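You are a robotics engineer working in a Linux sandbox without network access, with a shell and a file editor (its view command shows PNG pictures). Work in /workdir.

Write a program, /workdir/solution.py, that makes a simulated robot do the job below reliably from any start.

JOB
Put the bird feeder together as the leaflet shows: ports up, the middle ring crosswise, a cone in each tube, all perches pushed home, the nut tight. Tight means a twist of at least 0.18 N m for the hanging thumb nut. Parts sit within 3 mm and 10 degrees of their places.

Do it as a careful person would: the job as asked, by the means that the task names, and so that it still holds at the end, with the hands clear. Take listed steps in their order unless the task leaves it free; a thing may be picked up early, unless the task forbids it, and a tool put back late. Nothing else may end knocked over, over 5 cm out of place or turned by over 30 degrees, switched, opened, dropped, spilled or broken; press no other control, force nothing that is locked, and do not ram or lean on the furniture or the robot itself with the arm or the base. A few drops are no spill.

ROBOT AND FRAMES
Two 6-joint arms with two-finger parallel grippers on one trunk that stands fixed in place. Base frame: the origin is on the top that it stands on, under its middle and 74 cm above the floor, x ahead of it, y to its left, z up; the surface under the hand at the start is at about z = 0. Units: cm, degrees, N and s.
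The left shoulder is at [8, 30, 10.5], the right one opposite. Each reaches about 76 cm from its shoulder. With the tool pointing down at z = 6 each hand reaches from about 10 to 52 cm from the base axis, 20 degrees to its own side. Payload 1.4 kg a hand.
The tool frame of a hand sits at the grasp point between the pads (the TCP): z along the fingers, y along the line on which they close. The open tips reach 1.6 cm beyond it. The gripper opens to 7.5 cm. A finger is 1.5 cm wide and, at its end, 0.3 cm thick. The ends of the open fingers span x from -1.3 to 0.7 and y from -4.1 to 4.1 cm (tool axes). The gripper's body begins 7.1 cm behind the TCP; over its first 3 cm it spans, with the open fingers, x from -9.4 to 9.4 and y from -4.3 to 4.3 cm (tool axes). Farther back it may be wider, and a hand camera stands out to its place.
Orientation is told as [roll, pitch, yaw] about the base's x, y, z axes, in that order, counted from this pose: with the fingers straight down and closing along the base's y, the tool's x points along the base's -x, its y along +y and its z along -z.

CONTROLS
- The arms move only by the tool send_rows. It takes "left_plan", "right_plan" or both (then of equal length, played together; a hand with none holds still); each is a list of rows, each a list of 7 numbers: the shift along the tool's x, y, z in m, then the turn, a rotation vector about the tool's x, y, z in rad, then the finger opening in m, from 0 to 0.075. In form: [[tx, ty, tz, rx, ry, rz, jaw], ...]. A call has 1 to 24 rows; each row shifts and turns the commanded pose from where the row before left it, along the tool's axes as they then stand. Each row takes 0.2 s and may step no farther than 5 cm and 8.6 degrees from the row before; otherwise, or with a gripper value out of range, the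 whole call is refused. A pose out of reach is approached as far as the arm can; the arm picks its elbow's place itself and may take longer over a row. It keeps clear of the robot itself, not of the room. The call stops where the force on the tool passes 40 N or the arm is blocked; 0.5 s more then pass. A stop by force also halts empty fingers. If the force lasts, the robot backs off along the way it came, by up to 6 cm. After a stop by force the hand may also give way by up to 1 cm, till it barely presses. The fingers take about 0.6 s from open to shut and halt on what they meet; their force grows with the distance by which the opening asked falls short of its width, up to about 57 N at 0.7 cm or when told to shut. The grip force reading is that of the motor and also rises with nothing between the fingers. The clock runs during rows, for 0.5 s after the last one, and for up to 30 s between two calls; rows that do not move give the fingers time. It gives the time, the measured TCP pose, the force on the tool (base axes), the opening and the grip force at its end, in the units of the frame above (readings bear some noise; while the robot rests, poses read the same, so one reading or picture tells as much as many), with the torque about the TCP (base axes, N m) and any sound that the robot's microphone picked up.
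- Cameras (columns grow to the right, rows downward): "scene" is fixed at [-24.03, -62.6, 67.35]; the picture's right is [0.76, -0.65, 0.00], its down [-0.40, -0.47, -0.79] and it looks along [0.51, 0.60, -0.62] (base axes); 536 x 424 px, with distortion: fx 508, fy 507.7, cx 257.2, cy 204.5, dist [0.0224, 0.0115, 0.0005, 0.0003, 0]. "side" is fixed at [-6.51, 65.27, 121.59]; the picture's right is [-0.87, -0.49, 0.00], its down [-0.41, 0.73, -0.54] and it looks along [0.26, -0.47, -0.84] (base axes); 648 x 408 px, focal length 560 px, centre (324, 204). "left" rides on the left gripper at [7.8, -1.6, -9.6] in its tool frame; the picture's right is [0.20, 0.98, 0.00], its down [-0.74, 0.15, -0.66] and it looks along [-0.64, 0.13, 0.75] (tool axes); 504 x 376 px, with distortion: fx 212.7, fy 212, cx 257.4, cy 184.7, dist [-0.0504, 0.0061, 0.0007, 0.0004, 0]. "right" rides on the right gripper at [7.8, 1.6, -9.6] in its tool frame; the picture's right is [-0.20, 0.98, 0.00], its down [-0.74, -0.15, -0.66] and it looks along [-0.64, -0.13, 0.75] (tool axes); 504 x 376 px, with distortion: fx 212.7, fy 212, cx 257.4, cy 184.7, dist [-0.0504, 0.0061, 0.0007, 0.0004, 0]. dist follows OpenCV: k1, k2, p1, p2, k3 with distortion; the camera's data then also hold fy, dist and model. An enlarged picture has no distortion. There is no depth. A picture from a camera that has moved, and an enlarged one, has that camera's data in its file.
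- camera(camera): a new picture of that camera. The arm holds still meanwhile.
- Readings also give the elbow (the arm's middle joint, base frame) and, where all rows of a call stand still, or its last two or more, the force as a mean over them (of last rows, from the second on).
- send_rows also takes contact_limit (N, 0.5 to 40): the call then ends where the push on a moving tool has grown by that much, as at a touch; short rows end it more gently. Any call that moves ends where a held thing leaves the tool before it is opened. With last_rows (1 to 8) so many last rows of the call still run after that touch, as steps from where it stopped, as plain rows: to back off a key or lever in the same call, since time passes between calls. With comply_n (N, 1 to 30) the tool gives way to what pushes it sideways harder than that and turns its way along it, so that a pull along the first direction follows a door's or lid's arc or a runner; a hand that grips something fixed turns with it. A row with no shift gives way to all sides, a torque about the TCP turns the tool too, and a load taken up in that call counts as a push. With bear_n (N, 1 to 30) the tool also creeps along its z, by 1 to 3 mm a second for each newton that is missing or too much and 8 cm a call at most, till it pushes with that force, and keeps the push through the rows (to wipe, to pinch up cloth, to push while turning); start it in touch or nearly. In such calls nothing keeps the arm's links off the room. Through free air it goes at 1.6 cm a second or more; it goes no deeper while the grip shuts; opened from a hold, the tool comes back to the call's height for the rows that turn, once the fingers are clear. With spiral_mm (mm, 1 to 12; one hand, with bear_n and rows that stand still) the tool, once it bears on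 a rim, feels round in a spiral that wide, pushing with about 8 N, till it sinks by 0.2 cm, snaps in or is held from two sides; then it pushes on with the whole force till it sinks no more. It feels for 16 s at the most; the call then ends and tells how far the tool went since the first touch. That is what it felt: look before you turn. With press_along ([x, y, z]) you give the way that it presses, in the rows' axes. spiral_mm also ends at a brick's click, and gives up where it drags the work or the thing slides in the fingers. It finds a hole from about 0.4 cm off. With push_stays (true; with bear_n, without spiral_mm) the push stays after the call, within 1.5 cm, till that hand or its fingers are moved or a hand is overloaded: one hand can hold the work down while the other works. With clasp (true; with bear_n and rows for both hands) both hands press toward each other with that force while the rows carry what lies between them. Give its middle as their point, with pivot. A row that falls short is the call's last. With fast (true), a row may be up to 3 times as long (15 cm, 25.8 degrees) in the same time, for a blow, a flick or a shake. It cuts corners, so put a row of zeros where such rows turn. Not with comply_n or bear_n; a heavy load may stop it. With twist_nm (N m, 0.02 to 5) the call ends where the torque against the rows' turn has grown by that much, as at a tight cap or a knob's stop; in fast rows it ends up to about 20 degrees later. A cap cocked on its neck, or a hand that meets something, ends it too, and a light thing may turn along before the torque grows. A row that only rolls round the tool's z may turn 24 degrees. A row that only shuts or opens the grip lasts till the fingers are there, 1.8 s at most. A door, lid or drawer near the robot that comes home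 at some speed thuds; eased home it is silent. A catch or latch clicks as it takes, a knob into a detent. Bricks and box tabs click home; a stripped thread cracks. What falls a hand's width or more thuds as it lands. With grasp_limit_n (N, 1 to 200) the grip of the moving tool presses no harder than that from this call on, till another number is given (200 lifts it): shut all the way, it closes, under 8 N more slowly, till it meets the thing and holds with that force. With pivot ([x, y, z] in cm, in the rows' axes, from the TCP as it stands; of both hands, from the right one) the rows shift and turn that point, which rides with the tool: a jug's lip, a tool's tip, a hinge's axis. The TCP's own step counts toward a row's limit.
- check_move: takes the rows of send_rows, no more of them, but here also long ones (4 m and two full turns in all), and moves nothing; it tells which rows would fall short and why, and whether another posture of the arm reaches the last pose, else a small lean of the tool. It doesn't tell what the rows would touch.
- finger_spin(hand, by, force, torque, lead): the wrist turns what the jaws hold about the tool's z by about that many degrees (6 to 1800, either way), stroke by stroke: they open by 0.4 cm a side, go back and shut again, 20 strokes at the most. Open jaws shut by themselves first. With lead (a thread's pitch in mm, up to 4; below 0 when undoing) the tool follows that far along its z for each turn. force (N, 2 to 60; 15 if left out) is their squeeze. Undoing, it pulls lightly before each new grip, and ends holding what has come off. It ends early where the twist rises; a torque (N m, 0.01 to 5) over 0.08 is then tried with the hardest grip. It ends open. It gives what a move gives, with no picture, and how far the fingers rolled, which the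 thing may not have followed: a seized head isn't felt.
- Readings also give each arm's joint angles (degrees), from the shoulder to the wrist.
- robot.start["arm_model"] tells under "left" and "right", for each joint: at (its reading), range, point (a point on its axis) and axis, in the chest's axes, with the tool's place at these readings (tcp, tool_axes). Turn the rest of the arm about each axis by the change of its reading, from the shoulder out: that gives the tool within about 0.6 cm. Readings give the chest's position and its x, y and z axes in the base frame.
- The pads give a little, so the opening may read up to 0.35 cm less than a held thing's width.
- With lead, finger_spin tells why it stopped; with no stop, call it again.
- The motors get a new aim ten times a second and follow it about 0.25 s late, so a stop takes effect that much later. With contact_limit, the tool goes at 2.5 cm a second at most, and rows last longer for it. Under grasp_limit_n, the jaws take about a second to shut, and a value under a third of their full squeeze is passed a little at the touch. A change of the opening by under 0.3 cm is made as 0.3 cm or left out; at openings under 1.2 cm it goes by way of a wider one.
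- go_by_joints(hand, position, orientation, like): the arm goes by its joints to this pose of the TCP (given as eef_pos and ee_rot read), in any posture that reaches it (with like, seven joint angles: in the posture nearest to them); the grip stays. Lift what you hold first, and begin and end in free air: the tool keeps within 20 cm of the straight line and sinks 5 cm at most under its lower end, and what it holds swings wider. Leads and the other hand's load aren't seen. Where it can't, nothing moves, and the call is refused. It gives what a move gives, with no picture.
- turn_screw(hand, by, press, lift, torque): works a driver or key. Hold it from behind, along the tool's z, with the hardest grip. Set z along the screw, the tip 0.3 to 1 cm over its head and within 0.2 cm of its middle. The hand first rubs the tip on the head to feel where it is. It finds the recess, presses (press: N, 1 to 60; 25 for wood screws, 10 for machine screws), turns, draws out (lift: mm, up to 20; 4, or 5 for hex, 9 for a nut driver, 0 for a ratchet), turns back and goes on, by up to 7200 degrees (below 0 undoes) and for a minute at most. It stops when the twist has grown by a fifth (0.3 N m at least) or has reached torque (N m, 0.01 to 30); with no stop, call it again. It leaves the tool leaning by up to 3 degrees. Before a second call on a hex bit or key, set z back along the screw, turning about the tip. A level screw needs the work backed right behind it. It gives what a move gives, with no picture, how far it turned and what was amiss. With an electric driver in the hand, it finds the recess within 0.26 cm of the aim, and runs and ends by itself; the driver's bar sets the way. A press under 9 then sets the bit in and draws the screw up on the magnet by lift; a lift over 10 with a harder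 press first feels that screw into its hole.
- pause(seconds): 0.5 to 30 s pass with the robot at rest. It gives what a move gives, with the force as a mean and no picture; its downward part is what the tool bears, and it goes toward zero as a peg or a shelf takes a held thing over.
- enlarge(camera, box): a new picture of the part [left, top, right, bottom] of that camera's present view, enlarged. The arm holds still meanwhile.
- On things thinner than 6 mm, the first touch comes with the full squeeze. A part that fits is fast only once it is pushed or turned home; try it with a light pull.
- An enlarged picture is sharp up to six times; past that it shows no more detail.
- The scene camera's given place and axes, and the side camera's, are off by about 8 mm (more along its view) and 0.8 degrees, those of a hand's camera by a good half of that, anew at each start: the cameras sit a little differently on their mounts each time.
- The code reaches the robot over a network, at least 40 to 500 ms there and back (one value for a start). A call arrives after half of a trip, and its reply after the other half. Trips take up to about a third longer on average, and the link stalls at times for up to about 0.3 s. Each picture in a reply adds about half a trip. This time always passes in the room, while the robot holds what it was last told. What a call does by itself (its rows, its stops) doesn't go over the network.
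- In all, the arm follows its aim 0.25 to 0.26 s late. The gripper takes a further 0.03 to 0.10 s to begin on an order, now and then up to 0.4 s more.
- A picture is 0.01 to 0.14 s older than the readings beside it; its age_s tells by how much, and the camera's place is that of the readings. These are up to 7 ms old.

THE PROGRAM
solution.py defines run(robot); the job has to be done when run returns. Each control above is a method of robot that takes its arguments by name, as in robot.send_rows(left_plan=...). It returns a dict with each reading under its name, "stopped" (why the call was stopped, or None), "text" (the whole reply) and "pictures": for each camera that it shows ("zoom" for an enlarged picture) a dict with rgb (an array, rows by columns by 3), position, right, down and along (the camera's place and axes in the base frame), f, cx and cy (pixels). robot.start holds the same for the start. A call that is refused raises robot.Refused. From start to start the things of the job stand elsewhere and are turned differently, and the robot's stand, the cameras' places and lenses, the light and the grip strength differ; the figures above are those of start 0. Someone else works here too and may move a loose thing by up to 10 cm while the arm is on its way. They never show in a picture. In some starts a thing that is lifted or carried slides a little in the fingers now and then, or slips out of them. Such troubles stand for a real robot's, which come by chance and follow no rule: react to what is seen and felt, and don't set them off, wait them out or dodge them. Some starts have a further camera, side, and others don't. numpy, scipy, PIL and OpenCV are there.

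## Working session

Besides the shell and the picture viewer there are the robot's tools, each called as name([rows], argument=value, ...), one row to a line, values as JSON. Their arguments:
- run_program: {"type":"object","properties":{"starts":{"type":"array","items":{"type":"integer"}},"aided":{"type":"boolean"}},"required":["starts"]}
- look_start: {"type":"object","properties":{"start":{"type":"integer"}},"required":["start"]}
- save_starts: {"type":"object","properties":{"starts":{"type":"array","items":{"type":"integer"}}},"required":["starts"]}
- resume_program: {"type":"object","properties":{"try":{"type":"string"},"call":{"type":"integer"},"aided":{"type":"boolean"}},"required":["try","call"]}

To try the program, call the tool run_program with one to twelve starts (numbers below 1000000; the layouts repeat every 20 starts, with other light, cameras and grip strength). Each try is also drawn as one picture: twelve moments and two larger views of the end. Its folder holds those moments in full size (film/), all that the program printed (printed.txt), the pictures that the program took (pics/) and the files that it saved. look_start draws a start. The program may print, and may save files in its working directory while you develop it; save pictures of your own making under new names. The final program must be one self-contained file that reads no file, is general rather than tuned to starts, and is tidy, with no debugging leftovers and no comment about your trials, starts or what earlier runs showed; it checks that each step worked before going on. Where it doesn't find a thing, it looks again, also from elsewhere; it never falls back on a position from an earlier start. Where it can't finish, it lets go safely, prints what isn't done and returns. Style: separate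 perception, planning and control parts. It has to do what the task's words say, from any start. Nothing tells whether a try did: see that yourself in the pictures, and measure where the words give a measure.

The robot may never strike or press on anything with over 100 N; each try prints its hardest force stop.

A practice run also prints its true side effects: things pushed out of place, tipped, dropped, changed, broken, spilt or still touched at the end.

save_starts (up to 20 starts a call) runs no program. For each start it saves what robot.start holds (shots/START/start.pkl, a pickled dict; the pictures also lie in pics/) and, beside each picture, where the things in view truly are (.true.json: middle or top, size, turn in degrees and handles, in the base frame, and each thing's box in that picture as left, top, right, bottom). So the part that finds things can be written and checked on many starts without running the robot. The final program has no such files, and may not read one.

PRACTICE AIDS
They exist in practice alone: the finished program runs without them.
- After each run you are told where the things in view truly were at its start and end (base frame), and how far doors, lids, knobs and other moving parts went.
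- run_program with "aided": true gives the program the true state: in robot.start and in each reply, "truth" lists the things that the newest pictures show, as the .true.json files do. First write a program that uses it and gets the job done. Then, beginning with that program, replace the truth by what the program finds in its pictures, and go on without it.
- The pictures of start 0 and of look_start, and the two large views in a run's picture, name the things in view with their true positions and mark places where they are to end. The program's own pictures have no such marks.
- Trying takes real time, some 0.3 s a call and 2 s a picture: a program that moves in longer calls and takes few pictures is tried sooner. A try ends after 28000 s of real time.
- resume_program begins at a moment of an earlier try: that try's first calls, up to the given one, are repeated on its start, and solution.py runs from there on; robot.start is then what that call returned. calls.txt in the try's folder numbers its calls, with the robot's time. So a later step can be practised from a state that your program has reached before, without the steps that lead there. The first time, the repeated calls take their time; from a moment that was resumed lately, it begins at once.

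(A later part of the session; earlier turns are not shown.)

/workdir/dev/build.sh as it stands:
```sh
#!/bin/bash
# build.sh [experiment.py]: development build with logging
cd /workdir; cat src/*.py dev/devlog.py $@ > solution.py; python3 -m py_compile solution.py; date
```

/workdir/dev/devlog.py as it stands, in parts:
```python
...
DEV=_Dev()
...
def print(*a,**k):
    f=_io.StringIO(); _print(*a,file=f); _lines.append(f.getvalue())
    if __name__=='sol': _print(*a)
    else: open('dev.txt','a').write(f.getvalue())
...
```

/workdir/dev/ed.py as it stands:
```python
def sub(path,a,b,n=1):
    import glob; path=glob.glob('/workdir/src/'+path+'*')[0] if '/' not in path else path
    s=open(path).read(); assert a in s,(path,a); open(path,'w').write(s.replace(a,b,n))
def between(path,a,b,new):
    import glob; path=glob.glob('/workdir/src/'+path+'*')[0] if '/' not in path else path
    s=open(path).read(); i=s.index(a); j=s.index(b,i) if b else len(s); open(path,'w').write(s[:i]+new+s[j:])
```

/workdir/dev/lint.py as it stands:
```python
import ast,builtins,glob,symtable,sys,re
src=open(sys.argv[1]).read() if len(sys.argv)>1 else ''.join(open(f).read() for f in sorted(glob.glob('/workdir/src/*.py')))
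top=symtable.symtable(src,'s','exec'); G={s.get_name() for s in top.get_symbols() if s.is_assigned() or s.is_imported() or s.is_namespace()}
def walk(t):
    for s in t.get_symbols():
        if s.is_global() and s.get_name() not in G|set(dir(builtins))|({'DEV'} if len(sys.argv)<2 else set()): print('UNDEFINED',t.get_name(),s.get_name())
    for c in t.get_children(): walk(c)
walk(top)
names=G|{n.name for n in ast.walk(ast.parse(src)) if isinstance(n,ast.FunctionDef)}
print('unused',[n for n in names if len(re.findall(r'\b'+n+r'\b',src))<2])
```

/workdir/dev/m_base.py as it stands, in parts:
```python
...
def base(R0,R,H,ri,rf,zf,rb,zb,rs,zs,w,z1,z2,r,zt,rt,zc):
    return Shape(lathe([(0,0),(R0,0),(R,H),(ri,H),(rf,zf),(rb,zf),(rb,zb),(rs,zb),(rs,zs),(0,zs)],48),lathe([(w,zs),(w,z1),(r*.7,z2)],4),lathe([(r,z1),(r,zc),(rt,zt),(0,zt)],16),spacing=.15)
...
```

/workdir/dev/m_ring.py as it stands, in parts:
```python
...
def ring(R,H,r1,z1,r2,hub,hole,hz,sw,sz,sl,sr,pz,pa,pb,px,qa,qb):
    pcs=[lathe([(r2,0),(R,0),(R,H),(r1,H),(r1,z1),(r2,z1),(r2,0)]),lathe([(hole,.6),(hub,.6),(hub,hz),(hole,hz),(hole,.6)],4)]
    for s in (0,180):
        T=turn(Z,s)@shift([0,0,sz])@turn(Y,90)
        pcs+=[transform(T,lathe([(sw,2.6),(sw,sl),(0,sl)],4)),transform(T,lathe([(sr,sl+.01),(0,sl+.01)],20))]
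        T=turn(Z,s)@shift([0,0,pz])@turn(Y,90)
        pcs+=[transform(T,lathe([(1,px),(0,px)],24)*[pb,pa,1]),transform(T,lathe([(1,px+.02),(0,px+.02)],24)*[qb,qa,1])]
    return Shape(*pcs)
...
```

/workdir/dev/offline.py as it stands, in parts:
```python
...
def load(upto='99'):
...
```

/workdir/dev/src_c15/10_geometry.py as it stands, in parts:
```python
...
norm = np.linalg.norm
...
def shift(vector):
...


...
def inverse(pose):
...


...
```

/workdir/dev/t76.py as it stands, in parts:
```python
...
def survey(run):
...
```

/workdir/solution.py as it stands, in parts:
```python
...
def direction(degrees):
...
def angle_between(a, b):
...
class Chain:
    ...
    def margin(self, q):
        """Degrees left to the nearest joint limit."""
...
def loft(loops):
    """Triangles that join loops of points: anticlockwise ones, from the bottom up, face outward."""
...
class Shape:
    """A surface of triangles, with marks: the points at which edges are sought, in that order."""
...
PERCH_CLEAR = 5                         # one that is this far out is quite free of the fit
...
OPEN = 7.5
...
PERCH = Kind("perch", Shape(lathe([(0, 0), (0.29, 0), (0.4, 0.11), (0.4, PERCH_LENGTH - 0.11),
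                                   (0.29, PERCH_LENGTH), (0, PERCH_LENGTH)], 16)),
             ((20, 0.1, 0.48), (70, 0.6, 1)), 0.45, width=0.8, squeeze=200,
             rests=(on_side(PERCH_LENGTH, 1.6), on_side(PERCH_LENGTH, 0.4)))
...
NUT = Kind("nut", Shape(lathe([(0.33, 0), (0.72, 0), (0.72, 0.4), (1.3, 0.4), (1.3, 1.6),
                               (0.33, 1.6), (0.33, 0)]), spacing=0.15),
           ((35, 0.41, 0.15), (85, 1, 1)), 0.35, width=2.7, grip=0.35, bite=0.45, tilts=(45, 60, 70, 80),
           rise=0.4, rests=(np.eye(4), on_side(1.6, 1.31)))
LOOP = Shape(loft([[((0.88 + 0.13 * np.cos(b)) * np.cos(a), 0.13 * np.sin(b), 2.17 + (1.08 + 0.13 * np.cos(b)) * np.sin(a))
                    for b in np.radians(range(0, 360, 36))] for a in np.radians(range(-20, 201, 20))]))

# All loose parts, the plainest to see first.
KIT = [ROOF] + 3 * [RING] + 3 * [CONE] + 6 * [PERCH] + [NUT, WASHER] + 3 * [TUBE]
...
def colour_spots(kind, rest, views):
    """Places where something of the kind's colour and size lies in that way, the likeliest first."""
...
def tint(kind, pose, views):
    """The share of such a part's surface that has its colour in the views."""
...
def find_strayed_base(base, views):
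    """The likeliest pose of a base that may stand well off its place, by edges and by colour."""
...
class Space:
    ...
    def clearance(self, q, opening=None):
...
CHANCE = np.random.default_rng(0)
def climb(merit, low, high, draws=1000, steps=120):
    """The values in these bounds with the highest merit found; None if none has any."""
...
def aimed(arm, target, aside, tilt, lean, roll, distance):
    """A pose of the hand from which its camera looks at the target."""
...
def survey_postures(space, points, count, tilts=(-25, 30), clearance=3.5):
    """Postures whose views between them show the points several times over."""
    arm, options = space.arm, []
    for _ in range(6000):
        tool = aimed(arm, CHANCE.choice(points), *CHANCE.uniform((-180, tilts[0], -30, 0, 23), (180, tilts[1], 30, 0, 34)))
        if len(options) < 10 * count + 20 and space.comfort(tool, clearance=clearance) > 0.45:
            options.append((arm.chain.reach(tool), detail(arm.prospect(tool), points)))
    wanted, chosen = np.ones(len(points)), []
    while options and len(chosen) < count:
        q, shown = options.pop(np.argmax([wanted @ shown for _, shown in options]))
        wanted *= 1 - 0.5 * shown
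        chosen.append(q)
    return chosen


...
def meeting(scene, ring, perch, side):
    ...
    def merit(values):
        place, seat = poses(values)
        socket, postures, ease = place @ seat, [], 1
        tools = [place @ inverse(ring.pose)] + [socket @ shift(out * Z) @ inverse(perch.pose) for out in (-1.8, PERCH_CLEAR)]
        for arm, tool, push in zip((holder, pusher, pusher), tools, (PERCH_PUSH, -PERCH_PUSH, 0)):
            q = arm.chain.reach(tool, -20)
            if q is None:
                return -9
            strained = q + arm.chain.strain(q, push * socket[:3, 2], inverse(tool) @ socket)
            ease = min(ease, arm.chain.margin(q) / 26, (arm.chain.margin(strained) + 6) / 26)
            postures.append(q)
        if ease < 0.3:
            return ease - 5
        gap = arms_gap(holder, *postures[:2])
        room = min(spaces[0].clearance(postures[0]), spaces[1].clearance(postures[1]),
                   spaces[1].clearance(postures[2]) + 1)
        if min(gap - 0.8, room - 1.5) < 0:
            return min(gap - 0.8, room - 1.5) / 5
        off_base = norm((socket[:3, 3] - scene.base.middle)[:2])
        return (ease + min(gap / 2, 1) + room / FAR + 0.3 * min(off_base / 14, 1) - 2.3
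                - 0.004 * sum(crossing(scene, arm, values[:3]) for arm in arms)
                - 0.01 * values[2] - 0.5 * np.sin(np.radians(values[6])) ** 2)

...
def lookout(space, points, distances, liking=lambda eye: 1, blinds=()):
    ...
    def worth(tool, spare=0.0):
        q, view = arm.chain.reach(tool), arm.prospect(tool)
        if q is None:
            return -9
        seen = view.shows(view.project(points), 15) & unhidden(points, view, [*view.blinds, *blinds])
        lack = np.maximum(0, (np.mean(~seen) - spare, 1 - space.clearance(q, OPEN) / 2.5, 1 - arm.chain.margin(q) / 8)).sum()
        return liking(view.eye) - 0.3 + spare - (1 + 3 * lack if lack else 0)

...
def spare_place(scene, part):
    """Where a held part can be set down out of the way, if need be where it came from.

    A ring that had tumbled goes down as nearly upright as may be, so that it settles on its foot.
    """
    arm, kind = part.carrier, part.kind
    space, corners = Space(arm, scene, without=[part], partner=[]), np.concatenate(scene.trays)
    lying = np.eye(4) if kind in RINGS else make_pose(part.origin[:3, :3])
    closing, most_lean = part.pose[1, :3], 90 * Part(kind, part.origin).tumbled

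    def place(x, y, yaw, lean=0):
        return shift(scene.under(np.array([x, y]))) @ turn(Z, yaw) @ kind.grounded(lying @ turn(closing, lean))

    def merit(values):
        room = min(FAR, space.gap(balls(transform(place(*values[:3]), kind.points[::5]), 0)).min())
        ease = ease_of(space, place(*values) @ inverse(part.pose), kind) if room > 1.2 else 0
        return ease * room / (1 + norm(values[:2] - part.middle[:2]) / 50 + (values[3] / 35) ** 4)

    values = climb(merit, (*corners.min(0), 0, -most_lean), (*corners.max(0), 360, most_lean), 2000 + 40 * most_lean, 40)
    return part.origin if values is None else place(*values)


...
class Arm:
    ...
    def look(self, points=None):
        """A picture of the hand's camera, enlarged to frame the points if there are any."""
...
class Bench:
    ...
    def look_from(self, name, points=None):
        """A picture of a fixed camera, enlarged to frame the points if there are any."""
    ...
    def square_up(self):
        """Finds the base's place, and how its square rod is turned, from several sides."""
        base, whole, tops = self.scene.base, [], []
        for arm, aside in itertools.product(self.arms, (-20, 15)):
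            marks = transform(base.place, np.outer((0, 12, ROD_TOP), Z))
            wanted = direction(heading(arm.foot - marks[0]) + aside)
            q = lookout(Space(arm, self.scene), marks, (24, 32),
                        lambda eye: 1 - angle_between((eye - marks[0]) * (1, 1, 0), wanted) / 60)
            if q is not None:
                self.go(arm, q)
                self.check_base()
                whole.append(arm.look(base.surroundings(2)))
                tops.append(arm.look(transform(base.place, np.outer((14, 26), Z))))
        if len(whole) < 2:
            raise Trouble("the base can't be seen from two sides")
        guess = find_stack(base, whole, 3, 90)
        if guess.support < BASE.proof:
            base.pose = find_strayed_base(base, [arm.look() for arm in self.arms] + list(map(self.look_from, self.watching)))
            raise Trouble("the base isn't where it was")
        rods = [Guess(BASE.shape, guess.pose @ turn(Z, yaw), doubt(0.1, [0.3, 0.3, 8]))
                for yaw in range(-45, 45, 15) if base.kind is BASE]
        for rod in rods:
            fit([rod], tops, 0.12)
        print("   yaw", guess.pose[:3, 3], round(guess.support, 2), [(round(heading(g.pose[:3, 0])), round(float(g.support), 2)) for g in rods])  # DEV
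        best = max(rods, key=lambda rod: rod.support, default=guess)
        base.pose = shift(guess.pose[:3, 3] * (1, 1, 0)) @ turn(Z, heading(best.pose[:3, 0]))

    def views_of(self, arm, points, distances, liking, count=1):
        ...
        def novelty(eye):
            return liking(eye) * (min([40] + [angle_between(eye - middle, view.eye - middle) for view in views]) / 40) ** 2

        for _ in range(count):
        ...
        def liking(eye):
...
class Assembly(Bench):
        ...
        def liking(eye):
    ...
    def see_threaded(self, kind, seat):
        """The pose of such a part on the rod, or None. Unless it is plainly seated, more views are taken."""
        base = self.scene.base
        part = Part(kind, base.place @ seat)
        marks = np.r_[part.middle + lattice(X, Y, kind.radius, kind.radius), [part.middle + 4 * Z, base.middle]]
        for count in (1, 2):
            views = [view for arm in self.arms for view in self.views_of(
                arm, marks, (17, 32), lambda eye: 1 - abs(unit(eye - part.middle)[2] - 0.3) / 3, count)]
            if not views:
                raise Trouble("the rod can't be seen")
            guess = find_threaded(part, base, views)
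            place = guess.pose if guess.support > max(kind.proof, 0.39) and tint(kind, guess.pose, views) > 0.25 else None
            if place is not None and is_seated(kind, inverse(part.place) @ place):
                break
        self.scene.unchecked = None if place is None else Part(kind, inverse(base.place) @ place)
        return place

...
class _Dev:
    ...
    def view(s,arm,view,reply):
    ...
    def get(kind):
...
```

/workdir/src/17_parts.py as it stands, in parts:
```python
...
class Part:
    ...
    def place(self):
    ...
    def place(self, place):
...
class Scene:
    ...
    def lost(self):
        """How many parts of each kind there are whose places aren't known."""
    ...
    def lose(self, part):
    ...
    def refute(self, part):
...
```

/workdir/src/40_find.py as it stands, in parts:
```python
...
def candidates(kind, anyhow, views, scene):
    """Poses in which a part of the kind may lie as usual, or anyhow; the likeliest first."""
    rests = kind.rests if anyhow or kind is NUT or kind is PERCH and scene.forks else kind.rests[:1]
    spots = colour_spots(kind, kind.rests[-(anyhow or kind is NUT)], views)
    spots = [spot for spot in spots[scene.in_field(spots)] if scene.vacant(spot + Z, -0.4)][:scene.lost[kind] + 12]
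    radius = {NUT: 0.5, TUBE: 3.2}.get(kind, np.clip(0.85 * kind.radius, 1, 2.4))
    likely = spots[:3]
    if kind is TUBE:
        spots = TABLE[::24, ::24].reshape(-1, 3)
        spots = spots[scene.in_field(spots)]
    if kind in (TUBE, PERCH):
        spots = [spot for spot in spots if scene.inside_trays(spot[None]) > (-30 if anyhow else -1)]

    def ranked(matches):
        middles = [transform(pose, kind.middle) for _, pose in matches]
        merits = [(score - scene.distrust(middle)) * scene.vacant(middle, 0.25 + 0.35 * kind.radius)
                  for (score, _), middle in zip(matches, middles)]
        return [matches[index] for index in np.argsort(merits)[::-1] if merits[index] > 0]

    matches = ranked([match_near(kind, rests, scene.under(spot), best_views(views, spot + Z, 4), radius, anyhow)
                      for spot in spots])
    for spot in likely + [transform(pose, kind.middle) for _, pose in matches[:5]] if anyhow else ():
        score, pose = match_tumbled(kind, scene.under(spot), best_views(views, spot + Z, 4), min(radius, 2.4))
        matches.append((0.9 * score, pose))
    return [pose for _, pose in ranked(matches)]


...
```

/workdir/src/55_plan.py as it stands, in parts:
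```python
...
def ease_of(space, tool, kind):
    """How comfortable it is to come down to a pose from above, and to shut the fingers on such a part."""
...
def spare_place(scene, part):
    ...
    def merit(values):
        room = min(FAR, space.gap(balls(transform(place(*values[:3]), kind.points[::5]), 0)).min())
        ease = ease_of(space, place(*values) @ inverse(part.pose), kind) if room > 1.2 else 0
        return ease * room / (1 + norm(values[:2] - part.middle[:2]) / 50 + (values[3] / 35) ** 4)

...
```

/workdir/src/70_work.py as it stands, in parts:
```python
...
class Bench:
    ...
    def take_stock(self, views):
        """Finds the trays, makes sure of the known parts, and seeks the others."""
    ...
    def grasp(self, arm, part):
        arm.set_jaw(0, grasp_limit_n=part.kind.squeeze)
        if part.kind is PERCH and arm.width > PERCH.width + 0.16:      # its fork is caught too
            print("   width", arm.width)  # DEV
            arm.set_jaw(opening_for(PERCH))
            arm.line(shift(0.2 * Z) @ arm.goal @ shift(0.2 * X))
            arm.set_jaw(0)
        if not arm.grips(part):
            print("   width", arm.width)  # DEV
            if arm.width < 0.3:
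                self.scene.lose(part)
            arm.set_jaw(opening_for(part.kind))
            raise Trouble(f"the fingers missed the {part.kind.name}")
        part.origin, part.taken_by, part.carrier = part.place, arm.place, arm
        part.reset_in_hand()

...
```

View /workdir/dev/m.png

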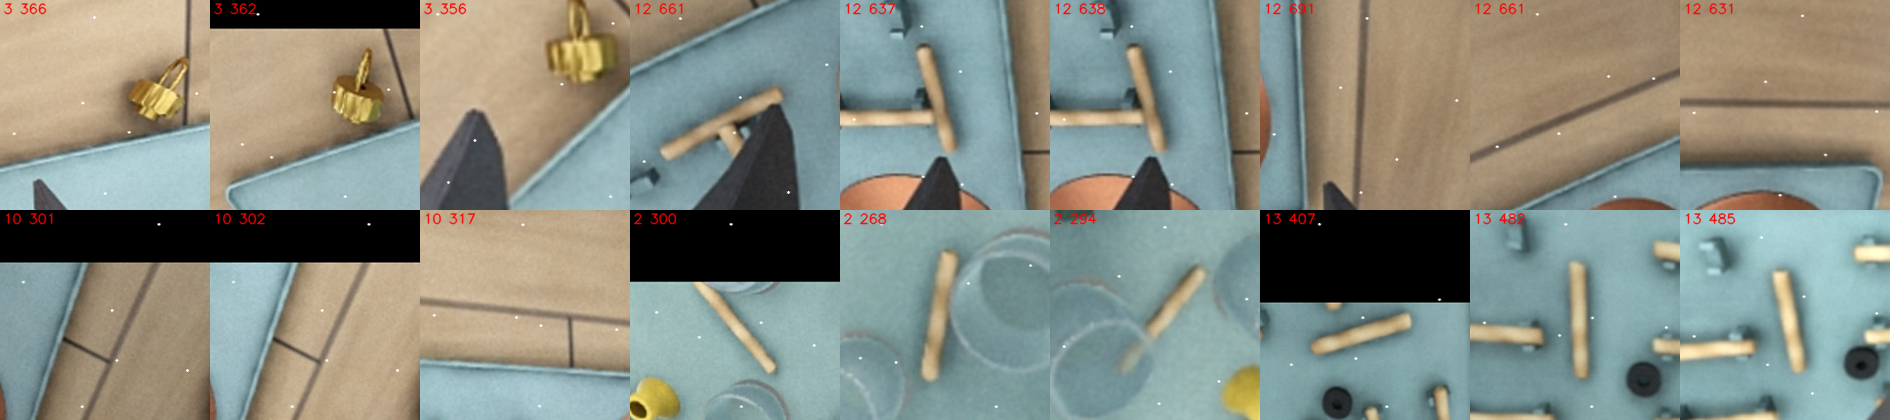

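```bash
cd /workdir/dev; cat > e42.py <<'E'
from ed import *
sub('70','''            if arm.width < 0.3:
                self.scene.lose(part)
''','''            if arm.width < 0.3:
                self.scene.refute(part)
''')
sub('55','''        ease = ease_of(space, place(*values) @ inverse(part.pose), kind) if room > 1.2 else 0
        return ease * room /''','''        ease = ease_of(space, shift(0.25 * Z) @ place(*values) @ inverse(part.pose), kind) if room > 1.2 else 0
        return ease * room /''')
E
PYTHONPATH=.:$PYTHONPATH python3 e42.py; cat > t157.py <<'E'
"first survey again, against what the run found"
from t76 import *
import sol
log=[]; sol.print=lambda *a,**k:log.append(' '.join(map(str,a))); sol.survey_postures=lambda *a,**k:[]
for run in sys.argv[1:]:
    run='041_start'+run; job,V=survey(run); sc=job.scene; old=list(sc.parts); sc.nearest,sc.refuted=9,[]; t=time.time()
    if len(V)>45: V=V[-40:]
    sc.parts=sc.parts[:1]; sc.trays=[]; sc.forks=[]; job.surveyed=False; log.clear(); job.take_stock(V)
    print(run,len(V),'lost',[k.name for k in sc.lost.elements()],'worst',max((round(min([norm(p.middle-o.middle) for o in old if o.kind is p.kind],default=99),2),p.kind.name) for p in sc.parts),[norm(t-np.roll(t,1,0),axis=1)[:2].round(1).tolist() for t in sc.trays],sum('seek' in l for l in log),round(time.time()-t),flush=True); sol.DEV.fits=[]
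E
export OMP_NUM_THREADS=1; (python3 t157.py 167 168 169 170 171 172 > o1.txt 2>&1 & python3 t157.py 173 174 175 176 177 178 > o2.txt 2>&1; wait); cat o1.txt o2.txt; python3 lint.py; awk 'length>120 && !/# DEV/{print FILENAME":"FNR": "length}' ../src/*.py
```

```text
041_start167 40 lost [] worst (np.float64(0.46), 'nut') [[26.6, 31.6], [26.6, 31.6]] 7 11
041_start168 32 lost [] worst (np.float64(0.06), 'roof') [[26.6, 31.6], [26.6, 31.6]] 7 9
041_start169 33 lost [] worst (np.float64(0.05), 'ring') [[31.6, 26.6], [26.6, 31.6]] 7 10
041_start170 32 lost [] worst (np.float64(0.04), 'nut') [[26.6, 31.6], [26.6, 31.6]] 7 9
041_start171 32 lost [] worst (np.float64(0.05), 'ring') [[26.6, 31.6], [31.6, 26.6]] 7 10
041_start172 32 lost [] worst (np.float64(0.54), 'nut') [[26.6, 31.6], [31.5, 26.5]] 7 10
041_start173 33 lost [] worst (np.float64(0.65), 'nut') [[26.6, 31.6], [26.6, 31.6]] 7 10
041_start174 32 lost [] worst (np.float64(0.05), 'cone') [[31.6, 26.6], [26.6, 31.6]] 7 9
041_start175 32 lost [] worst (np.float64(0.1), 'nut') [[26.6, 31.6], [26.6, 31.6]] 7 10
041_start176 32 lost [] worst (np.float64(0.08), 'cone') [[31.6, 26.6], [26.6, 31.6]] 7 10
041_start177 32 lost [] worst (np.float64(0.48), 'nut') [[31.6, 26.6], [31.6, 26.6]] 7 11
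041_start178 32 lost [] worst (np.float64(0.02), 'tube') [[26.6, 31.6], [26.6, 31.6]] 7 9
unused ['partial']
../src/17_parts.py:132: 123
../src/55_plan.py:45: 123
../src/55_plan.py:113: 125
../src/55_plan.py:149: 125
../src/55_plan.py:353: 121
../src/70_work.py:220: 125
../src/70_work.py:235: 123
../src/80_job.py:344: 122
```

```bash
cd /workdir; cat src/00_head.py src/60_arm.py src/50_space.py; cat dev/main.py dev/last2.py
```

```text
"""Assembles the bird feeder with two arms. Lengths are in cm, poses are 4 x 4 matrices."""
import copy
import itertools
from collections import Counter
from contextlib import contextmanager, suppress
from dataclasses import dataclass, field, replace
from functools import cached_property, partial

import cv2
import numpy as np
from scipy.spatial import cKDTree
from scipy.spatial.distance import cdist
from scipy.spatial.transform import Rotation


class Trouble(Exception):
    """A step didn't work out."""



# ======================================================================================
# Control: the arms
# ======================================================================================

MAX_ROWS = 24
FRICTION_LAG = np.radians([0.1, 0.1, 0.07, 0.25, 0.28, 0.3])
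NO_PUSH = np.zeros(3), np.eye(4)
PACE = np.array([40, 40, 35, 30, 25, 25])                       # cm of way that a radian counts for


def eased(count):
    """Fractions of a move that start and end gently."""
    t = np.arange(1, count + 1) / count
    return t if count < 4 else 0.5 * t + 0.25 * (1 - np.cos(np.pi * t))


def take_picture(robot, camera, box):
    """A camera's view, or that box of it enlarged."""
    reply = robot.camera(camera=camera) if box is None else robot.enlarge(camera=camera, box=box)
    DEV.last = reply  # DEV
    return View(reply["pictures"][camera if box is None else "zoom"])


def play(paths, rest=0, **options):
    """Leads each arm through its true joint angles, then rests; tells if a wanted touch ended it."""
    aims = {arm: arm.aims_for(path, 3 if options.get("fast") else 1) for arm, path in paths.items()}
    count = max(map(len, aims.values())) - 1 + rest
    aims = {arm: poses + poses[-1:] * (count + 1 - len(poses)) for arm, poses in aims.items()}
    lead = next(iter(aims))
    for first in range(0, count, MAX_ROWS):
        legs = {arm: poses[first:first + MAX_ROWS + 1] for arm, poses in aims.items()}
        plans = {arm.name + "_plan": arm.rows_for(leg) for arm, leg in legs.items()}
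        try:
            reply = lead.robot.send_rows(**plans, **options)
        except lead.robot.Refused as refusal:
            for arm in legs:
                arm.q_goal = arm.q
            raise Trouble(f"a move was refused: {refusal}") from refusal
        lead.read(reply)
        lead.partner.read(reply)
        stop = reply["stopped"] or ("out of reach" if "out of reach" in reply["text"] else None)
        for arm, leg in legs.items():
            arm.aim = leg[-1]
            if reply["stopped"] or f"{arm.name} hand out of reach" in reply["text"]:
                arm.halted(leg, reply["text"])
        DEV.move(lead, plans, options, reply)  # DEV
        if stop and "twist_nm" in options and ("torque" in stop or "twist" in stop):
            return True
        for arm in (lead, lead.partner):
            if stop and f"({arm.name} hand): the held thing left" in stop and arm.jaw < OPEN:
                arm.set_jaw(OPEN)
        if stop:
            raise Trouble(f"the {lead.name} arm was stopped: {stop}")
    return False


class Arm:
    """Moves one arm in true poses, by way of what its motors have to read for them."""

    def __init__(self, robot, name):
        start = robot.start
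        self.robot, self.name = robot, name
        self.motors = Chain(start["arm_model"][name], start["chest position"])
        self.chain = copy.copy(self.motors)
        self.partner = None
        self.read(start)
        self.aim = self.told            # the commanded pose, as the motors tell poses
        self.home = self.q_goal = self.q
        self.lead = np.zeros(6)         # how far the command runs ahead, against friction
        self.push = NO_PUSH             # the force that it exerts, and where on the tool
        self.jaw = OPEN
        self.lens = View(start["pictures"][name])
        self.greys = []                 # the colours in which its camera has shown the fingers
        self.camera = self.mount = inverse(self.told) @ self.lens.pose

    def read(self, reply):
        angles = Rotation.from_euler("xyz", reply[self.name + "_ee_rot"], degrees=True)
        self.told = make_pose(angles.as_matrix(), reply[self.name + "_eef_pos"]) @ FINGERS_DOWN
        self.q_told = np.radians(reply[self.name + "_joint angles"])[JOINTS]
        self.q_told = self.joints_for(self.told)
        self.width = reply[self.name + "_gripper_width"]
        self.force = np.array(reply.get(self.name + "_mean force", reply[self.name + "_force"]))
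        self.torque = np.array(reply[self.name + "_wrist_torque"])

    def joints_for(self, told):
        q = self.motors.solve(told, self.q_told)
        return self.q_told if q is None else q

    def told_for(self, q):
        return self.motors.forward(self.motors.within_limits(self.motors.readings(q, 5), 0.02))

    @property
    def q(self):
        return self.motors.true(self.q_told)

    @property
    def place(self):
        return self.chain.forward(self.q)

    @property
    def goal(self):
        return self.chain.forward(self.q_goal)

    @property
    def calibrated(self):
        return self.motors.offsets.any()

    @property
    def foot(self):
        return self.chain.points[0]

    @property
    def opening(self):
        return max(self.width, self.jaw)

    @property
    def lag(self):
        """How far something keeps the hand from its goal."""
        return self.place[:3, 3] - self.goal[:3, 3]

    def grips(self, part):
        return self.jaw == 0 and -0.45 < self.width - part.kind.width < 0.16

    def adopt(self, offsets, camera, drift):
        """Takes on a calibration."""
        readings = self.motors.readings(self.q_goal, 5)
        self.motors.offsets, self.camera, self.motors.drift = offsets, camera, drift
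        self.chain, self.q_goal = copy.copy(self.motors), self.motors.true(readings)

    def prospect(self, tool, opening=OPEN):
        """The view, without a picture of its own, that the camera would have from that pose."""
        view = copy.copy(self.lens)
        view.pose, view.blinds = tool @ self.camera, hand_shapes(tool, opening)
        return view

    def look(self, points=None):
        """A picture of the hand's camera, enlarged to frame the points if there are any."""
        view = take_picture(self.robot, self.name, None if points is None else self.prospect(self.place).frame(points))
        view.q, view.hand, view.width = self.q_told, self.name, self.width
        self.locate(view)
        view.blinds += hand_shapes(self.partner.place, self.partner.width)
        if points is None:
            self.greys.append(view.finger_colour)
        view.gain = FINGER_GREY / np.median(self.greys, axis=0)
        DEV.view(self, view, DEV.last)  # DEV
        return view

    def locate(self, view):
        tool = self.chain.forward(self.motors.true(view.q))
        view.pose, view.blinds = tool @ self.camera, hand_shapes(tool, view.width)

    def aims_for(self, path, stride):
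        """The commanded poses, from the present one on, that lead through the joint angles."""
        aims, before, (force, rider) = [self.aim], self.q, self.push
        for q in path:
            share = np.clip((q - before) / np.radians(0.1), -1, 1)
            self.lead = self.lead * (1 - np.abs(share)) + FRICTION_LAG * share
            self.q_goal = before = q
            step = difference(self.told_for(q + self.lead + self.chain.strain(q, force, rider)), aims[-1])
            pieces = int(max(norm(step[:3]) / 4.8, norm(step[3:]) / np.radians(8.3)) / stride) + 1
            aims += [nudged(aims[-1], step * (k + 1) / pieces) for k in range(pieces)]
        return aims

    def rows_for(self, aims):
        steps = [inverse(a) @ b for a, b in zip(aims, aims[1:])]
        return [np.r_[step[:3, 3] / 100, rotation_vector(step[:3, :3]), self.jaw / 100].round(9).tolist()
                for step in steps]

    def halted(self, leg, text):
        """Finds the commanded pose again after a stop on the way through these aims."""
        self.aim, self.q_goal = self.told, self.q
        self.lead, self.push = np.zeros(6), NO_PUSH
        if "on the row's line" in text:
            line = [nudged(a, t * difference(b, a)) for a, b in zip(leg, leg[1:])
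                    for t in np.linspace(0, 1, 20)]
            self.aim = min(line, key=lambda aim: norm(difference(aim, self.told) / doubt(1, 10)))

    def sweep(self, waypoints, speed=22, rest=1):
        """Goes by the joints through the waypoints, at about that many cm a second."""
        path, q = [], self.q_goal
        for goal in waypoints:
            way = np.abs((goal - q) * PACE).max()
            path += [q + (goal - q) * t for t in eased(int(way / (0.2 * speed)) + 1)]
            q = goal
        return play({self: path}, rest)

    def path_through(self, poses):
        q, path = self.q_goal, []
        for pose in poses:
            solved = self.chain.solve(pose, q)
            q = q if solved is None else solved
            path.append(q)
        return path

    def line(self, goal, speed=8, rest=0, **options):
        """Goes straight to a pose, at about that many cm a second."""
        start, step = self.goal, difference(goal, self.goal)
        count = int(max(norm(step[:3]), 20 * norm(step[3:])) / (0.2 * speed)) + 1
        return play({self: self.path_through(nudged(start, step * t) for t in eased(count))}, rest, **options)

    def swing(self, spot, degrees, speed=35, **options):
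        """Goes round the vertical through the spot, at about that many degrees a second."""
        start = shift(-spot) @ self.goal
        poses = [shift(spot) @ turn(Z, degrees * t) @ start for t in eased(int(abs(degrees) / (0.2 * speed)) + 1)]
        return play({self: self.path_through(poses)}, **options)

    def anchor(self):
        """In free air the hand rests near its commanded pose; takes that up anew, and says so, if it doesn't."""
        astray = norm(difference(self.aim, self.told) / doubt(1.5, 3)) > 1
        if astray:
            print("   ASTRAY", DEV.calls, self.name, difference(self.aim, self.told) / doubt(1, 1))  # DEV
            self.aim, self.q_goal, self.lead = self.told, self.q, np.zeros(6)
        return astray

    def trim(self):
        """After a move through free air: learns from how far the arm has ended off its goal."""
        miss = difference(self.told, self.told_for(self.q_goal))
        if self.anchor():
            return np.inf
        self.aim = nudged(self.aim, miss * np.repeat([0.4, 0.2], 3))
        return norm(miss[:3])

    def settle(self, goal, within=0.15, tries=3):
        """Goes straight to a pose in free air, and again while it ends too far off."""
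        free = self.force[2]
        for _ in range(tries):
            self.line(goal, 6)
            if self.force[2] > free + 13 and self.lag[2] > 0.35:
                raise Trouble(f"the {self.name} hand has come down on something")
            if self.trim() < within:
                break

    def touch_down(self, goal):
        """Comes down to a pose in small steps, or till something bears the hand."""
        self.line(shift(0.8 * Z) @ goal, 5)
        free = self.force[2]
        for height in (0.5, 0.25, 0.05, -0.1):
            self.line(shift(height * Z) @ goal)
            print("   down", height, round(self.force[2] - free, 1), self.lag)  # DEV
            if self.force[2] > free + 6:
                break

    @contextmanager
    def backing_out(self):
        """Takes the hand straight back to where it is now if there is trouble."""
        start = self.goal
        try:
            yield
        except Trouble:
            self.push = self.partner.push = NO_PUSH
            with suppress(Trouble):
                self.line(start, 4)
            raise

    def exert(self, force, point):
        """From the next move on, the hand pushes with that force at that point."""
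        self.push = force, shift(transform(inverse(self.goal), point))

    def strength(self, way, point):
        """The most force that it can exert that way at the point, as its command may lead only so far."""
        strain = self.chain.strain(self.q_goal, way, shift(transform(inverse(self.goal), point)))
        lead = difference(self.chain.forward(self.q_goal + strain), self.goal)
        return min(10.5 / norm(lead[:3]), np.radians(22.5) / norm(lead[3:]))

    def bear_down(self, forces, point):
        """Presses down at the point with one of the forces after the other."""
        for force in forces:
            self.exert(-force * Z, point)
            play({self: [self.q_goal]})

    def set_jaw(self, opening, **options):
        self.jaw = min(OPEN, opening)
        return play({self: []}, 1, **options)

# ======================================================================================
# Planning: free space and paths
# ======================================================================================

def balls(points, radius):
    spheres = np.full((np.size(points) // 3, 4), float(radius))
    spheres[:, :3] = points
    return spheres


def rod_of_balls(start, end, count, radius):
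    return balls(start + np.arange(count)[:, None] / (count - 1) * (end - start), radius)


FINGER_BALLS = balls(np.r_[FINGERS[1].marks[::5], FINGERS[1].sample(30)], 0.15)
PALM_BALLS = np.r_[
    balls(np.linspace((-8.9, -3.8, -6.7), (-8.9, 3.8, -6.7), 13), 0.5),
    balls(list(itertools.product((-7.9, -4.4, -0.9), (-2.8, 0, 2.8), [-8.0])), 1.8),
    balls(np.linspace((-4.4, 0, -11), (-4.4, 0, -18), 3), 3.2),
    balls([(-8, 0, -10.5)], 1.8)]
PLATE = np.array(list(itertools.product((-2, 2), (-9, -6, 6, 9), [-5.8])))


class Body:
    """An arm in one posture, as balls: where it truly is, or where its motors' readings put it."""

    def __init__(self, arm, q, opening=OPEN, told=False):
        links = arm.motors.links(arm.motors.readings(q)) if told else arm.chain.links(q)
        self.tool, (foot, shoulder, elbow, wrist, cross, _), axes = links
        self.outreach = (transform(self.tool, WRIST_AT) - foot)[:2] @ unit((shoulder - foot)[:2])
        camera = arm.mount[:3, 3]
        finger = FINGER_BALLS + [0, opening / 2, 0, 0]
        gripper = np.vstack([finger, finger * [1, -1, 1, 1], PALM_BALLS, balls(camera, 1.6),
                             balls(camera - (0.4, 0, 1.6), 1.9), rod_of_balls((-1, 0, -11.7), camera, 6, 0.7)])
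        gripper[:, :3] = transform(self.tool, gripper[:, :3])
        motor = ((cross - wrist) @ axes[4]) * axes[4]
        self.fingers = gripper[:2 * len(finger)]
        self.hand = np.vstack([self.fingers[::5], gripper[2 * len(finger):], balls(wrist, 5),
                               rod_of_balls(cross + 0.2 * motor, cross + 0.8 * motor, 2, 3.9)])
        self.moving = np.vstack([self.hand, balls(elbow, 6), rod_of_balls(elbow + 3 * Z, wrist, 8, 5)])
        self.upper = np.vstack([balls(foot + PLATE, 3.8 if told else 2), balls([foot - 2 * Z, shoulder - 1.6 * Z], 5.6),
                                rod_of_balls(shoulder, elbow, 10, 4.6)])
        self.all = np.vstack([self.moving, self.upper])


def gap_between(first, second):
    return (cdist(first[:, :3], second[:, :3]) - first[:, 3:] - second[:, 3]).min()


def arms_gap(arm, q, other_q):
    """How far two arms are apart, in truth and by the readings that the robot itself goes by."""
    return min(gap_between(Body(arm, q, arm.opening, told).all,
                           Body(arm.partner, other_q, arm.partner.opening, told).all) for told in (False, True))


TRUNK_BALLS = np.r_[balls(np.linspace((0, 0, 8), (0, 0, 60), 20), 3), balls((0, 0, 2), 6.5)]
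LEVERS = np.array([45, 45, 40, 28, 22, 13])     # about how far a joint moves the hand, per radian
FAR = 5.0


def travel(start, goal):
    return norm((goal - start) * LEVERS)


def screened(points, eye, spheres):
    """Which of the points the balls hide from the eye."""
    rays, centres = points - eye, spheres[:, :3] - eye
    along = np.clip(unit(rays) @ centres.T, 0, norm(rays, axis=1, keepdims=True))
    return np.any(np.sum(centres ** 2, 1) - 2 * along * (unit(rays) @ centres.T) + along ** 2 < spheres[:, 3] ** 2, 1)


class Space:
    """The room that one arm has among the things, and beside the other arm in the given postures."""

    def __init__(self, arm, scene, without=(), partner=None, berth=0.6):
        self.arm, self.scene, other = arm, scene, arm.partner
        self.berth = berth              # added to the balls that stand for the robot itself
        parts = [part for part in scene.parts if part not in without]
        carriers = (None, other) if partner is None else (None,)
        things = [scene.fixtures] + [part.points for part in parts if part.carrier in carriers]
        if scene.base in parts and scene.unchecked:
            things.append(transform(scene.base.place, scene.unchecked.points))
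        self.things = cKDTree(np.concatenate(things))
        self.robot = [np.concatenate([TRUNK_BALLS] + [Body(other, q, other.opening, told).all
                                                      for q in ([other.q] if partner is None else partner)])
                      for told in (False, True)]
        self.load = np.concatenate([np.zeros((0, 3))] + [transform(part.pose, part.kind.points)
                                                         for part in parts if part.carrier is arm])

    def gap(self, spheres):
        """How far the balls are from all things, up to FAR."""
        return self.things.query(spheres[:, :3], distance_upper_bound=2 * FAR + 1)[0] - spheres[:, 3]

    def gaps(self, q, opening=None):
        """How far the arm and its load are from the robot itself, from the table and from the things."""
        opening = self.arm.opening if opening is None else opening
        body = Body(self.arm, q, opening)
        load = balls(transform(body.tool, self.load[::3]), 0.1)
        own = min(gap_between(np.vstack([body.hand, load]), body.upper),
                  gap_between(np.vstack([body.moving, load]), self.robot[False]))
        if own < FAR + 2:
            told = Body(self.arm, q, opening, True)
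            own = min(own + 0.5, gap_between(told.hand, told.upper), gap_between(told.moving, self.robot[True]))
        own = min(own, body.outreach - 1)       # with the wrist over its foot, the arm is at a dead point
        moving = np.vstack([body.moving, body.fingers, load, body.upper[-6:]])
        floor = moving[:, 2] - moving[:, 3] + 0.3
        floor -= self.scene.level(moving) if floor.min() < FAR else 0
        return np.minimum(FAR, (own - self.berth, floor.min(), self.gap(moving).min()))

    def clearance(self, q, opening=None):
        return self.gaps(q, opening).min()

    def advance(self, start, goal, needs):
        """The last posture on the straight way to the goal that keeps the clearance needs(q)."""
        way, gone, last = max(travel(start, goal), 1e-6), 0, start
        while last is not goal:
            q = start + (goal - start) * gone / way if gone < way else goal
            spare = self.clearance(q) - needs(q)
            if spare < 0:
                break
            last, gone = q, gone + 0.6 + 0.8 * spare
        return last

    def route(self, start, goal, margin):
        """Joint waypoints of a free way to the goal, or None. Grows a tree from either end."""
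        ends = [(q, self.clearance(q) - 0.3) for q in (start, goal)]

        def needs(q):
            return min(margin, *(gap + 0.04 * margin * travel(end, q) for end, gap in ends))

        if self.advance(start, goal, needs) is goal:
            return [goal]
        chain, trees = self.arm.chain, [[[start]], [[goal]]]
        for attempt in range(700):
            spot = start + (goal - start) * CHANCE.random()
            spot += CHANCE.normal(size=6) * CHANCE.uniform(2, min(8 + attempt / 6, 35)) / LEVERS
            spot, branches = chain.true(chain.within_limits(chain.readings(spot), 0.05)), {}
            for k in (attempt % 2, 1 - attempt % 2):
                branch = min(trees[k], key=lambda way: travel(way[-1], spot))
                end = self.advance(branch[-1], spot, needs)
                branches[k] = branch + [end if end is spot else 0.2 * branch[-1] + 0.8 * end]
                if end is not spot and travel(branch[-1], end) < 1.5:
                    break
                trees[k].append(branches[k])
                spot = branches[k][-1]
            if len(branches) == 2 and branches[0][-1] is branches[1][-1]:
                return self.shortened(branches[0] + branches[1][-2::-1], needs)[1:]
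        return None

    def shortened(self, way, needs):
        """Cuts the corners of a way, and leaves out the waypoints that aren't needed."""
        for _ in range(12 * len(way)):
            if len(way) < 3:
                break
            k = CHANCE.integers(1, len(way) - 1)
            before, after = way[k - 1], way[k + 1]
            inner = CHANCE.dirichlet((1, 4, 1)) @ way[k - 1:k + 2]
            if self.advance(before, after, needs) is after:
                del way[k]
            elif self.advance(inner, after, needs) is after and self.advance(inner, before, needs) is before:
                way[k] = inner
        return way

    def comfort(self, tool, opening=None, clearance=0.0):
        """From 0 to 1, how far a pose is from joint limits and from touching; 0 if it won't do."""
        q = self.arm.chain.reach(tool)
        if q is None:
            return 0
        rooms = self.gaps(q, opening) - clearance
        roominess = np.prod(np.minimum((0.3, 0.7, 0.1) + rooms * (0.4, 0.5, 0.6), 1))
        return 0 if rooms.min() < 0 else roominess * np.clip(0.3 + self.arm.chain.margin(q) / 25, 0.1, 1)

def main(robot):
    global ATTEMPTS
    b=DEV.restore(robot); again=b is not None and getattr(b,'label','').startswith('trouble')
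    if b is None: b=Assembly(robot); b.step=0
    steps=[(b.survey,),(b.square_up,)]+[(b.mount,*s) for s in LEAFLET]+[(b.tighten,)]
    if again and b.surveyed: b.persist(lambda:(b.free_hands(),b.square_up()))
    try:
        while b.step<min(len(steps),globals().get('LAST',99)):
            ATTEMPTS=3 if b.step==14 else 6
            b.persist(*steps[b.step]); b.step+=1; DEV.check(b,'step%d'%b.step)
    except Trouble as t: print('!! GAVE UP',t)
    b.withdraw(); print('END step',b.step)
LAST=8
```

```bash
cd /workdir/dev; cat > e43.py <<'E'
from ed import *
sub('00','cached_property, partial','cached_property')
between('17','LOOP = Shape','# All loose parts','''LOOP = Shape(loft([[((0.88 + wire) * np.cos(arc), across, 2.17 + (1.08 + wire) * np.sin(arc))
                    for wire, across, _ in 0.13 * np.array([direction(angle) for angle in range(0, 360, 36)])]
                   for arc in np.radians(range(-20, 201, 20))]))

''')
sub('55','''        tool = aimed(arm, CHANCE.choice(points), *CHANCE.uniform((-180, tilts[0], -30, 0, 23), (180, tilts[1], 30, 0, 34)))
''','''        target = CHANCE.choice(points)
        tool = aimed(arm, target, *CHANCE.uniform((-180, tilts[0], -30, 0, 23), (180, tilts[1], 30, 0, 34)))
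''')
sub('55','''        tools = [place @ inverse(ring.pose)] + [socket @ shift(out * Z) @ inverse(perch.pose) for out in (-1.8, PERCH_CLEAR)]
''','''        tools = [place @ inverse(ring.pose),
                 *(socket @ shift(out * Z) @ inverse(perch.pose) for out in (-1.8, PERCH_CLEAR))]
''')
sub('55','''        lack = np.maximum(0, (np.mean(~seen) - spare, 1 - space.clearance(q, OPEN) / 2.5, 1 - arm.chain.margin(q) / 8)).sum()
''','''        lacks = np.mean(~seen) - spare, 1 - space.clearance(q, OPEN) / 2.5, 1 - arm.chain.margin(q) / 8
        lack = np.maximum(0, lacks).sum()
''')
sub('55','''    values = climb(merit, (*corners.min(0), 0, -most_lean), (*corners.max(0), 360, most_lean), 2000 + 40 * most_lean, 40)
''','''    low, high = (*corners.min(0), 0, -most_lean), (*corners.max(0), 360, most_lean)
    values = climb(merit, low, high, 2000 + 40 * most_lean, 40)
''')
sub('70','''            base.pose = find_strayed_base(base, [arm.look() for arm in self.arms] + list(map(self.look_from, self.watching)))
''','''            views = [arm.look() for arm in self.arms] + [self.look_from(name) for name in self.watching]
            base.pose = find_strayed_base(base, views)
''')
sub('70','''            return liking(eye) * (min([40] + [angle_between(eye - middle, view.eye - middle) for view in views]) / 40) ** 2
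''','''            apart = min([40] + [angle_between(eye - middle, view.eye - middle) for view in views])
            return liking(eye) * (apart / 40) ** 2
''')
sub('80','''            place = guess.pose if guess.support > max(kind.proof, 0.39) and tint(kind, guess.pose, views) > 0.25 else None
''','''            there = guess.support > max(kind.proof, 0.39) and tint(kind, guess.pose, views) > 0.25
            place = guess.pose if there else None
''')
sub('40','''    rests = kind.rests if anyhow or kind is NUT or kind is PERCH and scene.forks else kind.rests[:1]
    spots = colour_spots(kind, kind.rests[-(anyhow or kind is NUT)], views)
''','''    fallen = anyhow or kind is NUT      # the nut may lie on its side from the start
    rests = kind.rests if fallen or (kind is PERCH and scene.forks) else kind.rests[:1]
    spots = colour_spots(kind, kind.rests[-1 if fallen else 0], views)
''')
E
PYTHONPATH=.:$PYTHONPATH python3 -c "
from offline import *
pickle.dump(LOOP.marks,open('/tmp/loop.pkl','wb'))"; PYTHONPATH=.:$PYTHONPATH python3 e43.py; python3 -c "
from offline import *
print(np.abs(pickle.load(open('/tmp/loop.pkl','rb'))-LOOP.marks).max())"
cat > final.sh <<'E'
#!/bin/bash
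# the self-contained program, without the development lines
cd /workdir; python3 - <<'P'
import glob,re
text='\n\n\n'.join(''.join(l for l in open(f) if '# DEV' not in l).strip('\n') for f in sorted(glob.glob('src/*.py')))+'\n'
open('/workdir/'+__import__('os').environ.get('OUT','solution.py'),'w').write(re.sub(r'\n{4,}','\n\n\n',text))
P
python3 -m py_compile ${OUT:-solution.py}; python3 dev/lint.py ${OUT:-solution.py}; grep -c DEV ${OUT:-solution.py}; wc ${OUT:-solution.py}
E
chmod +x final.sh; cat lint.py; OUT=dev/final_preview.py ./final.sh; awk 'length>120{print FILENAME":"FNR": "length}' final_preview.py; grep -n "print(" final_preview.py; python3 t157.py 168 173; python3 t153.py 0/1 cone | grep -v "lying\|perch?"; cd ..; cp -r src dev/src_c16; dev/build.sh dev/main.py
```

```text
0.0
import ast,builtins,glob,symtable,sys,re
src=open(sys.argv[1]).read() if len(sys.argv)>1 else ''.join(open(f).read() for f in sorted(glob.glob('/workdir/src/*.py')))
top=symtable.symtable(src,'s','exec'); G={s.get_name() for s in top.get_symbols() if s.is_assigned() or s.is_imported() or s.is_namespace()}
def walk(t):
    for s in t.get_symbols():
        if s.is_global() and s.get_name() not in G|set(dir(builtins))|({'DEV'} if len(sys.argv)<2 else set()): print('UNDEFINED',t.get_name(),s.get_name())
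    for c in t.get_children(): walk(c)
walk(top)
names=G|{n.name for n in ast.walk(ast.parse(src)) if isinstance(n,ast.FunctionDef)}
print('unused',[n for n in names if len(re.findall(r'\b'+n+r'\b',src))<2])
unused []
0
  2972  18146 148975 dev/final_preview.py
2654:        print(f"Not done: a perch stands {10 * (SOCKET_DEPTH - depth):.0f} mm short of home.")
2968:        print("The feeder is put together and its nut is tight.")
2970:        print(f"Stopped, as {trouble}. Not done: {', '.join(step[0] for step in steps)}.")
041_start168 32 lost [] worst (np.float64(0.06), 'roof') [[26.6, 31.6], [26.6, 31.6]] 7 10
041_start173 33 lost [] worst (np.float64(0.65), 'nut') [[26.6, 31.6], [26.6, 31.6]] 7 10
## _start13 218 cone ['yellow seed cone [57.8, 49.2, 1.3] 91.0 0'] ['cone:218:0'] ['cone']
  seek cone 0.75/0.76(56.9 49.0 1.32; 1.00)
   lost []
   -> cone [56.9  48.96  1.3 ] [0. 0. 1.] ease 0.61
   t=7
## _start19 198 cone ['yellow seed cone [38.7, 17.4, 1.7] -93.0 0'] ['cone:198:0'] ['cone']
  seek cone 0.75/0.60(38.0 17.7 1.55; 1.00)
   lost []
   -> cone [37.99 17.66  1.7 ] [0. 0. 1.] ease 0.99
   t=10
## _start9 213 cone ['yellow seed cone [45.8, -3.6, 1.3] 83.0 0'] ['cone:213:0'] ['cone']
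  seek cone 0.75/0.86(44.9 -2.8 1.27; 1.00)
   lost []
   -> cone [44.94 -2.82  1.3 ] [0. 0. 1.] ease 0.84
   t=9
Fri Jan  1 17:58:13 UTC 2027
```

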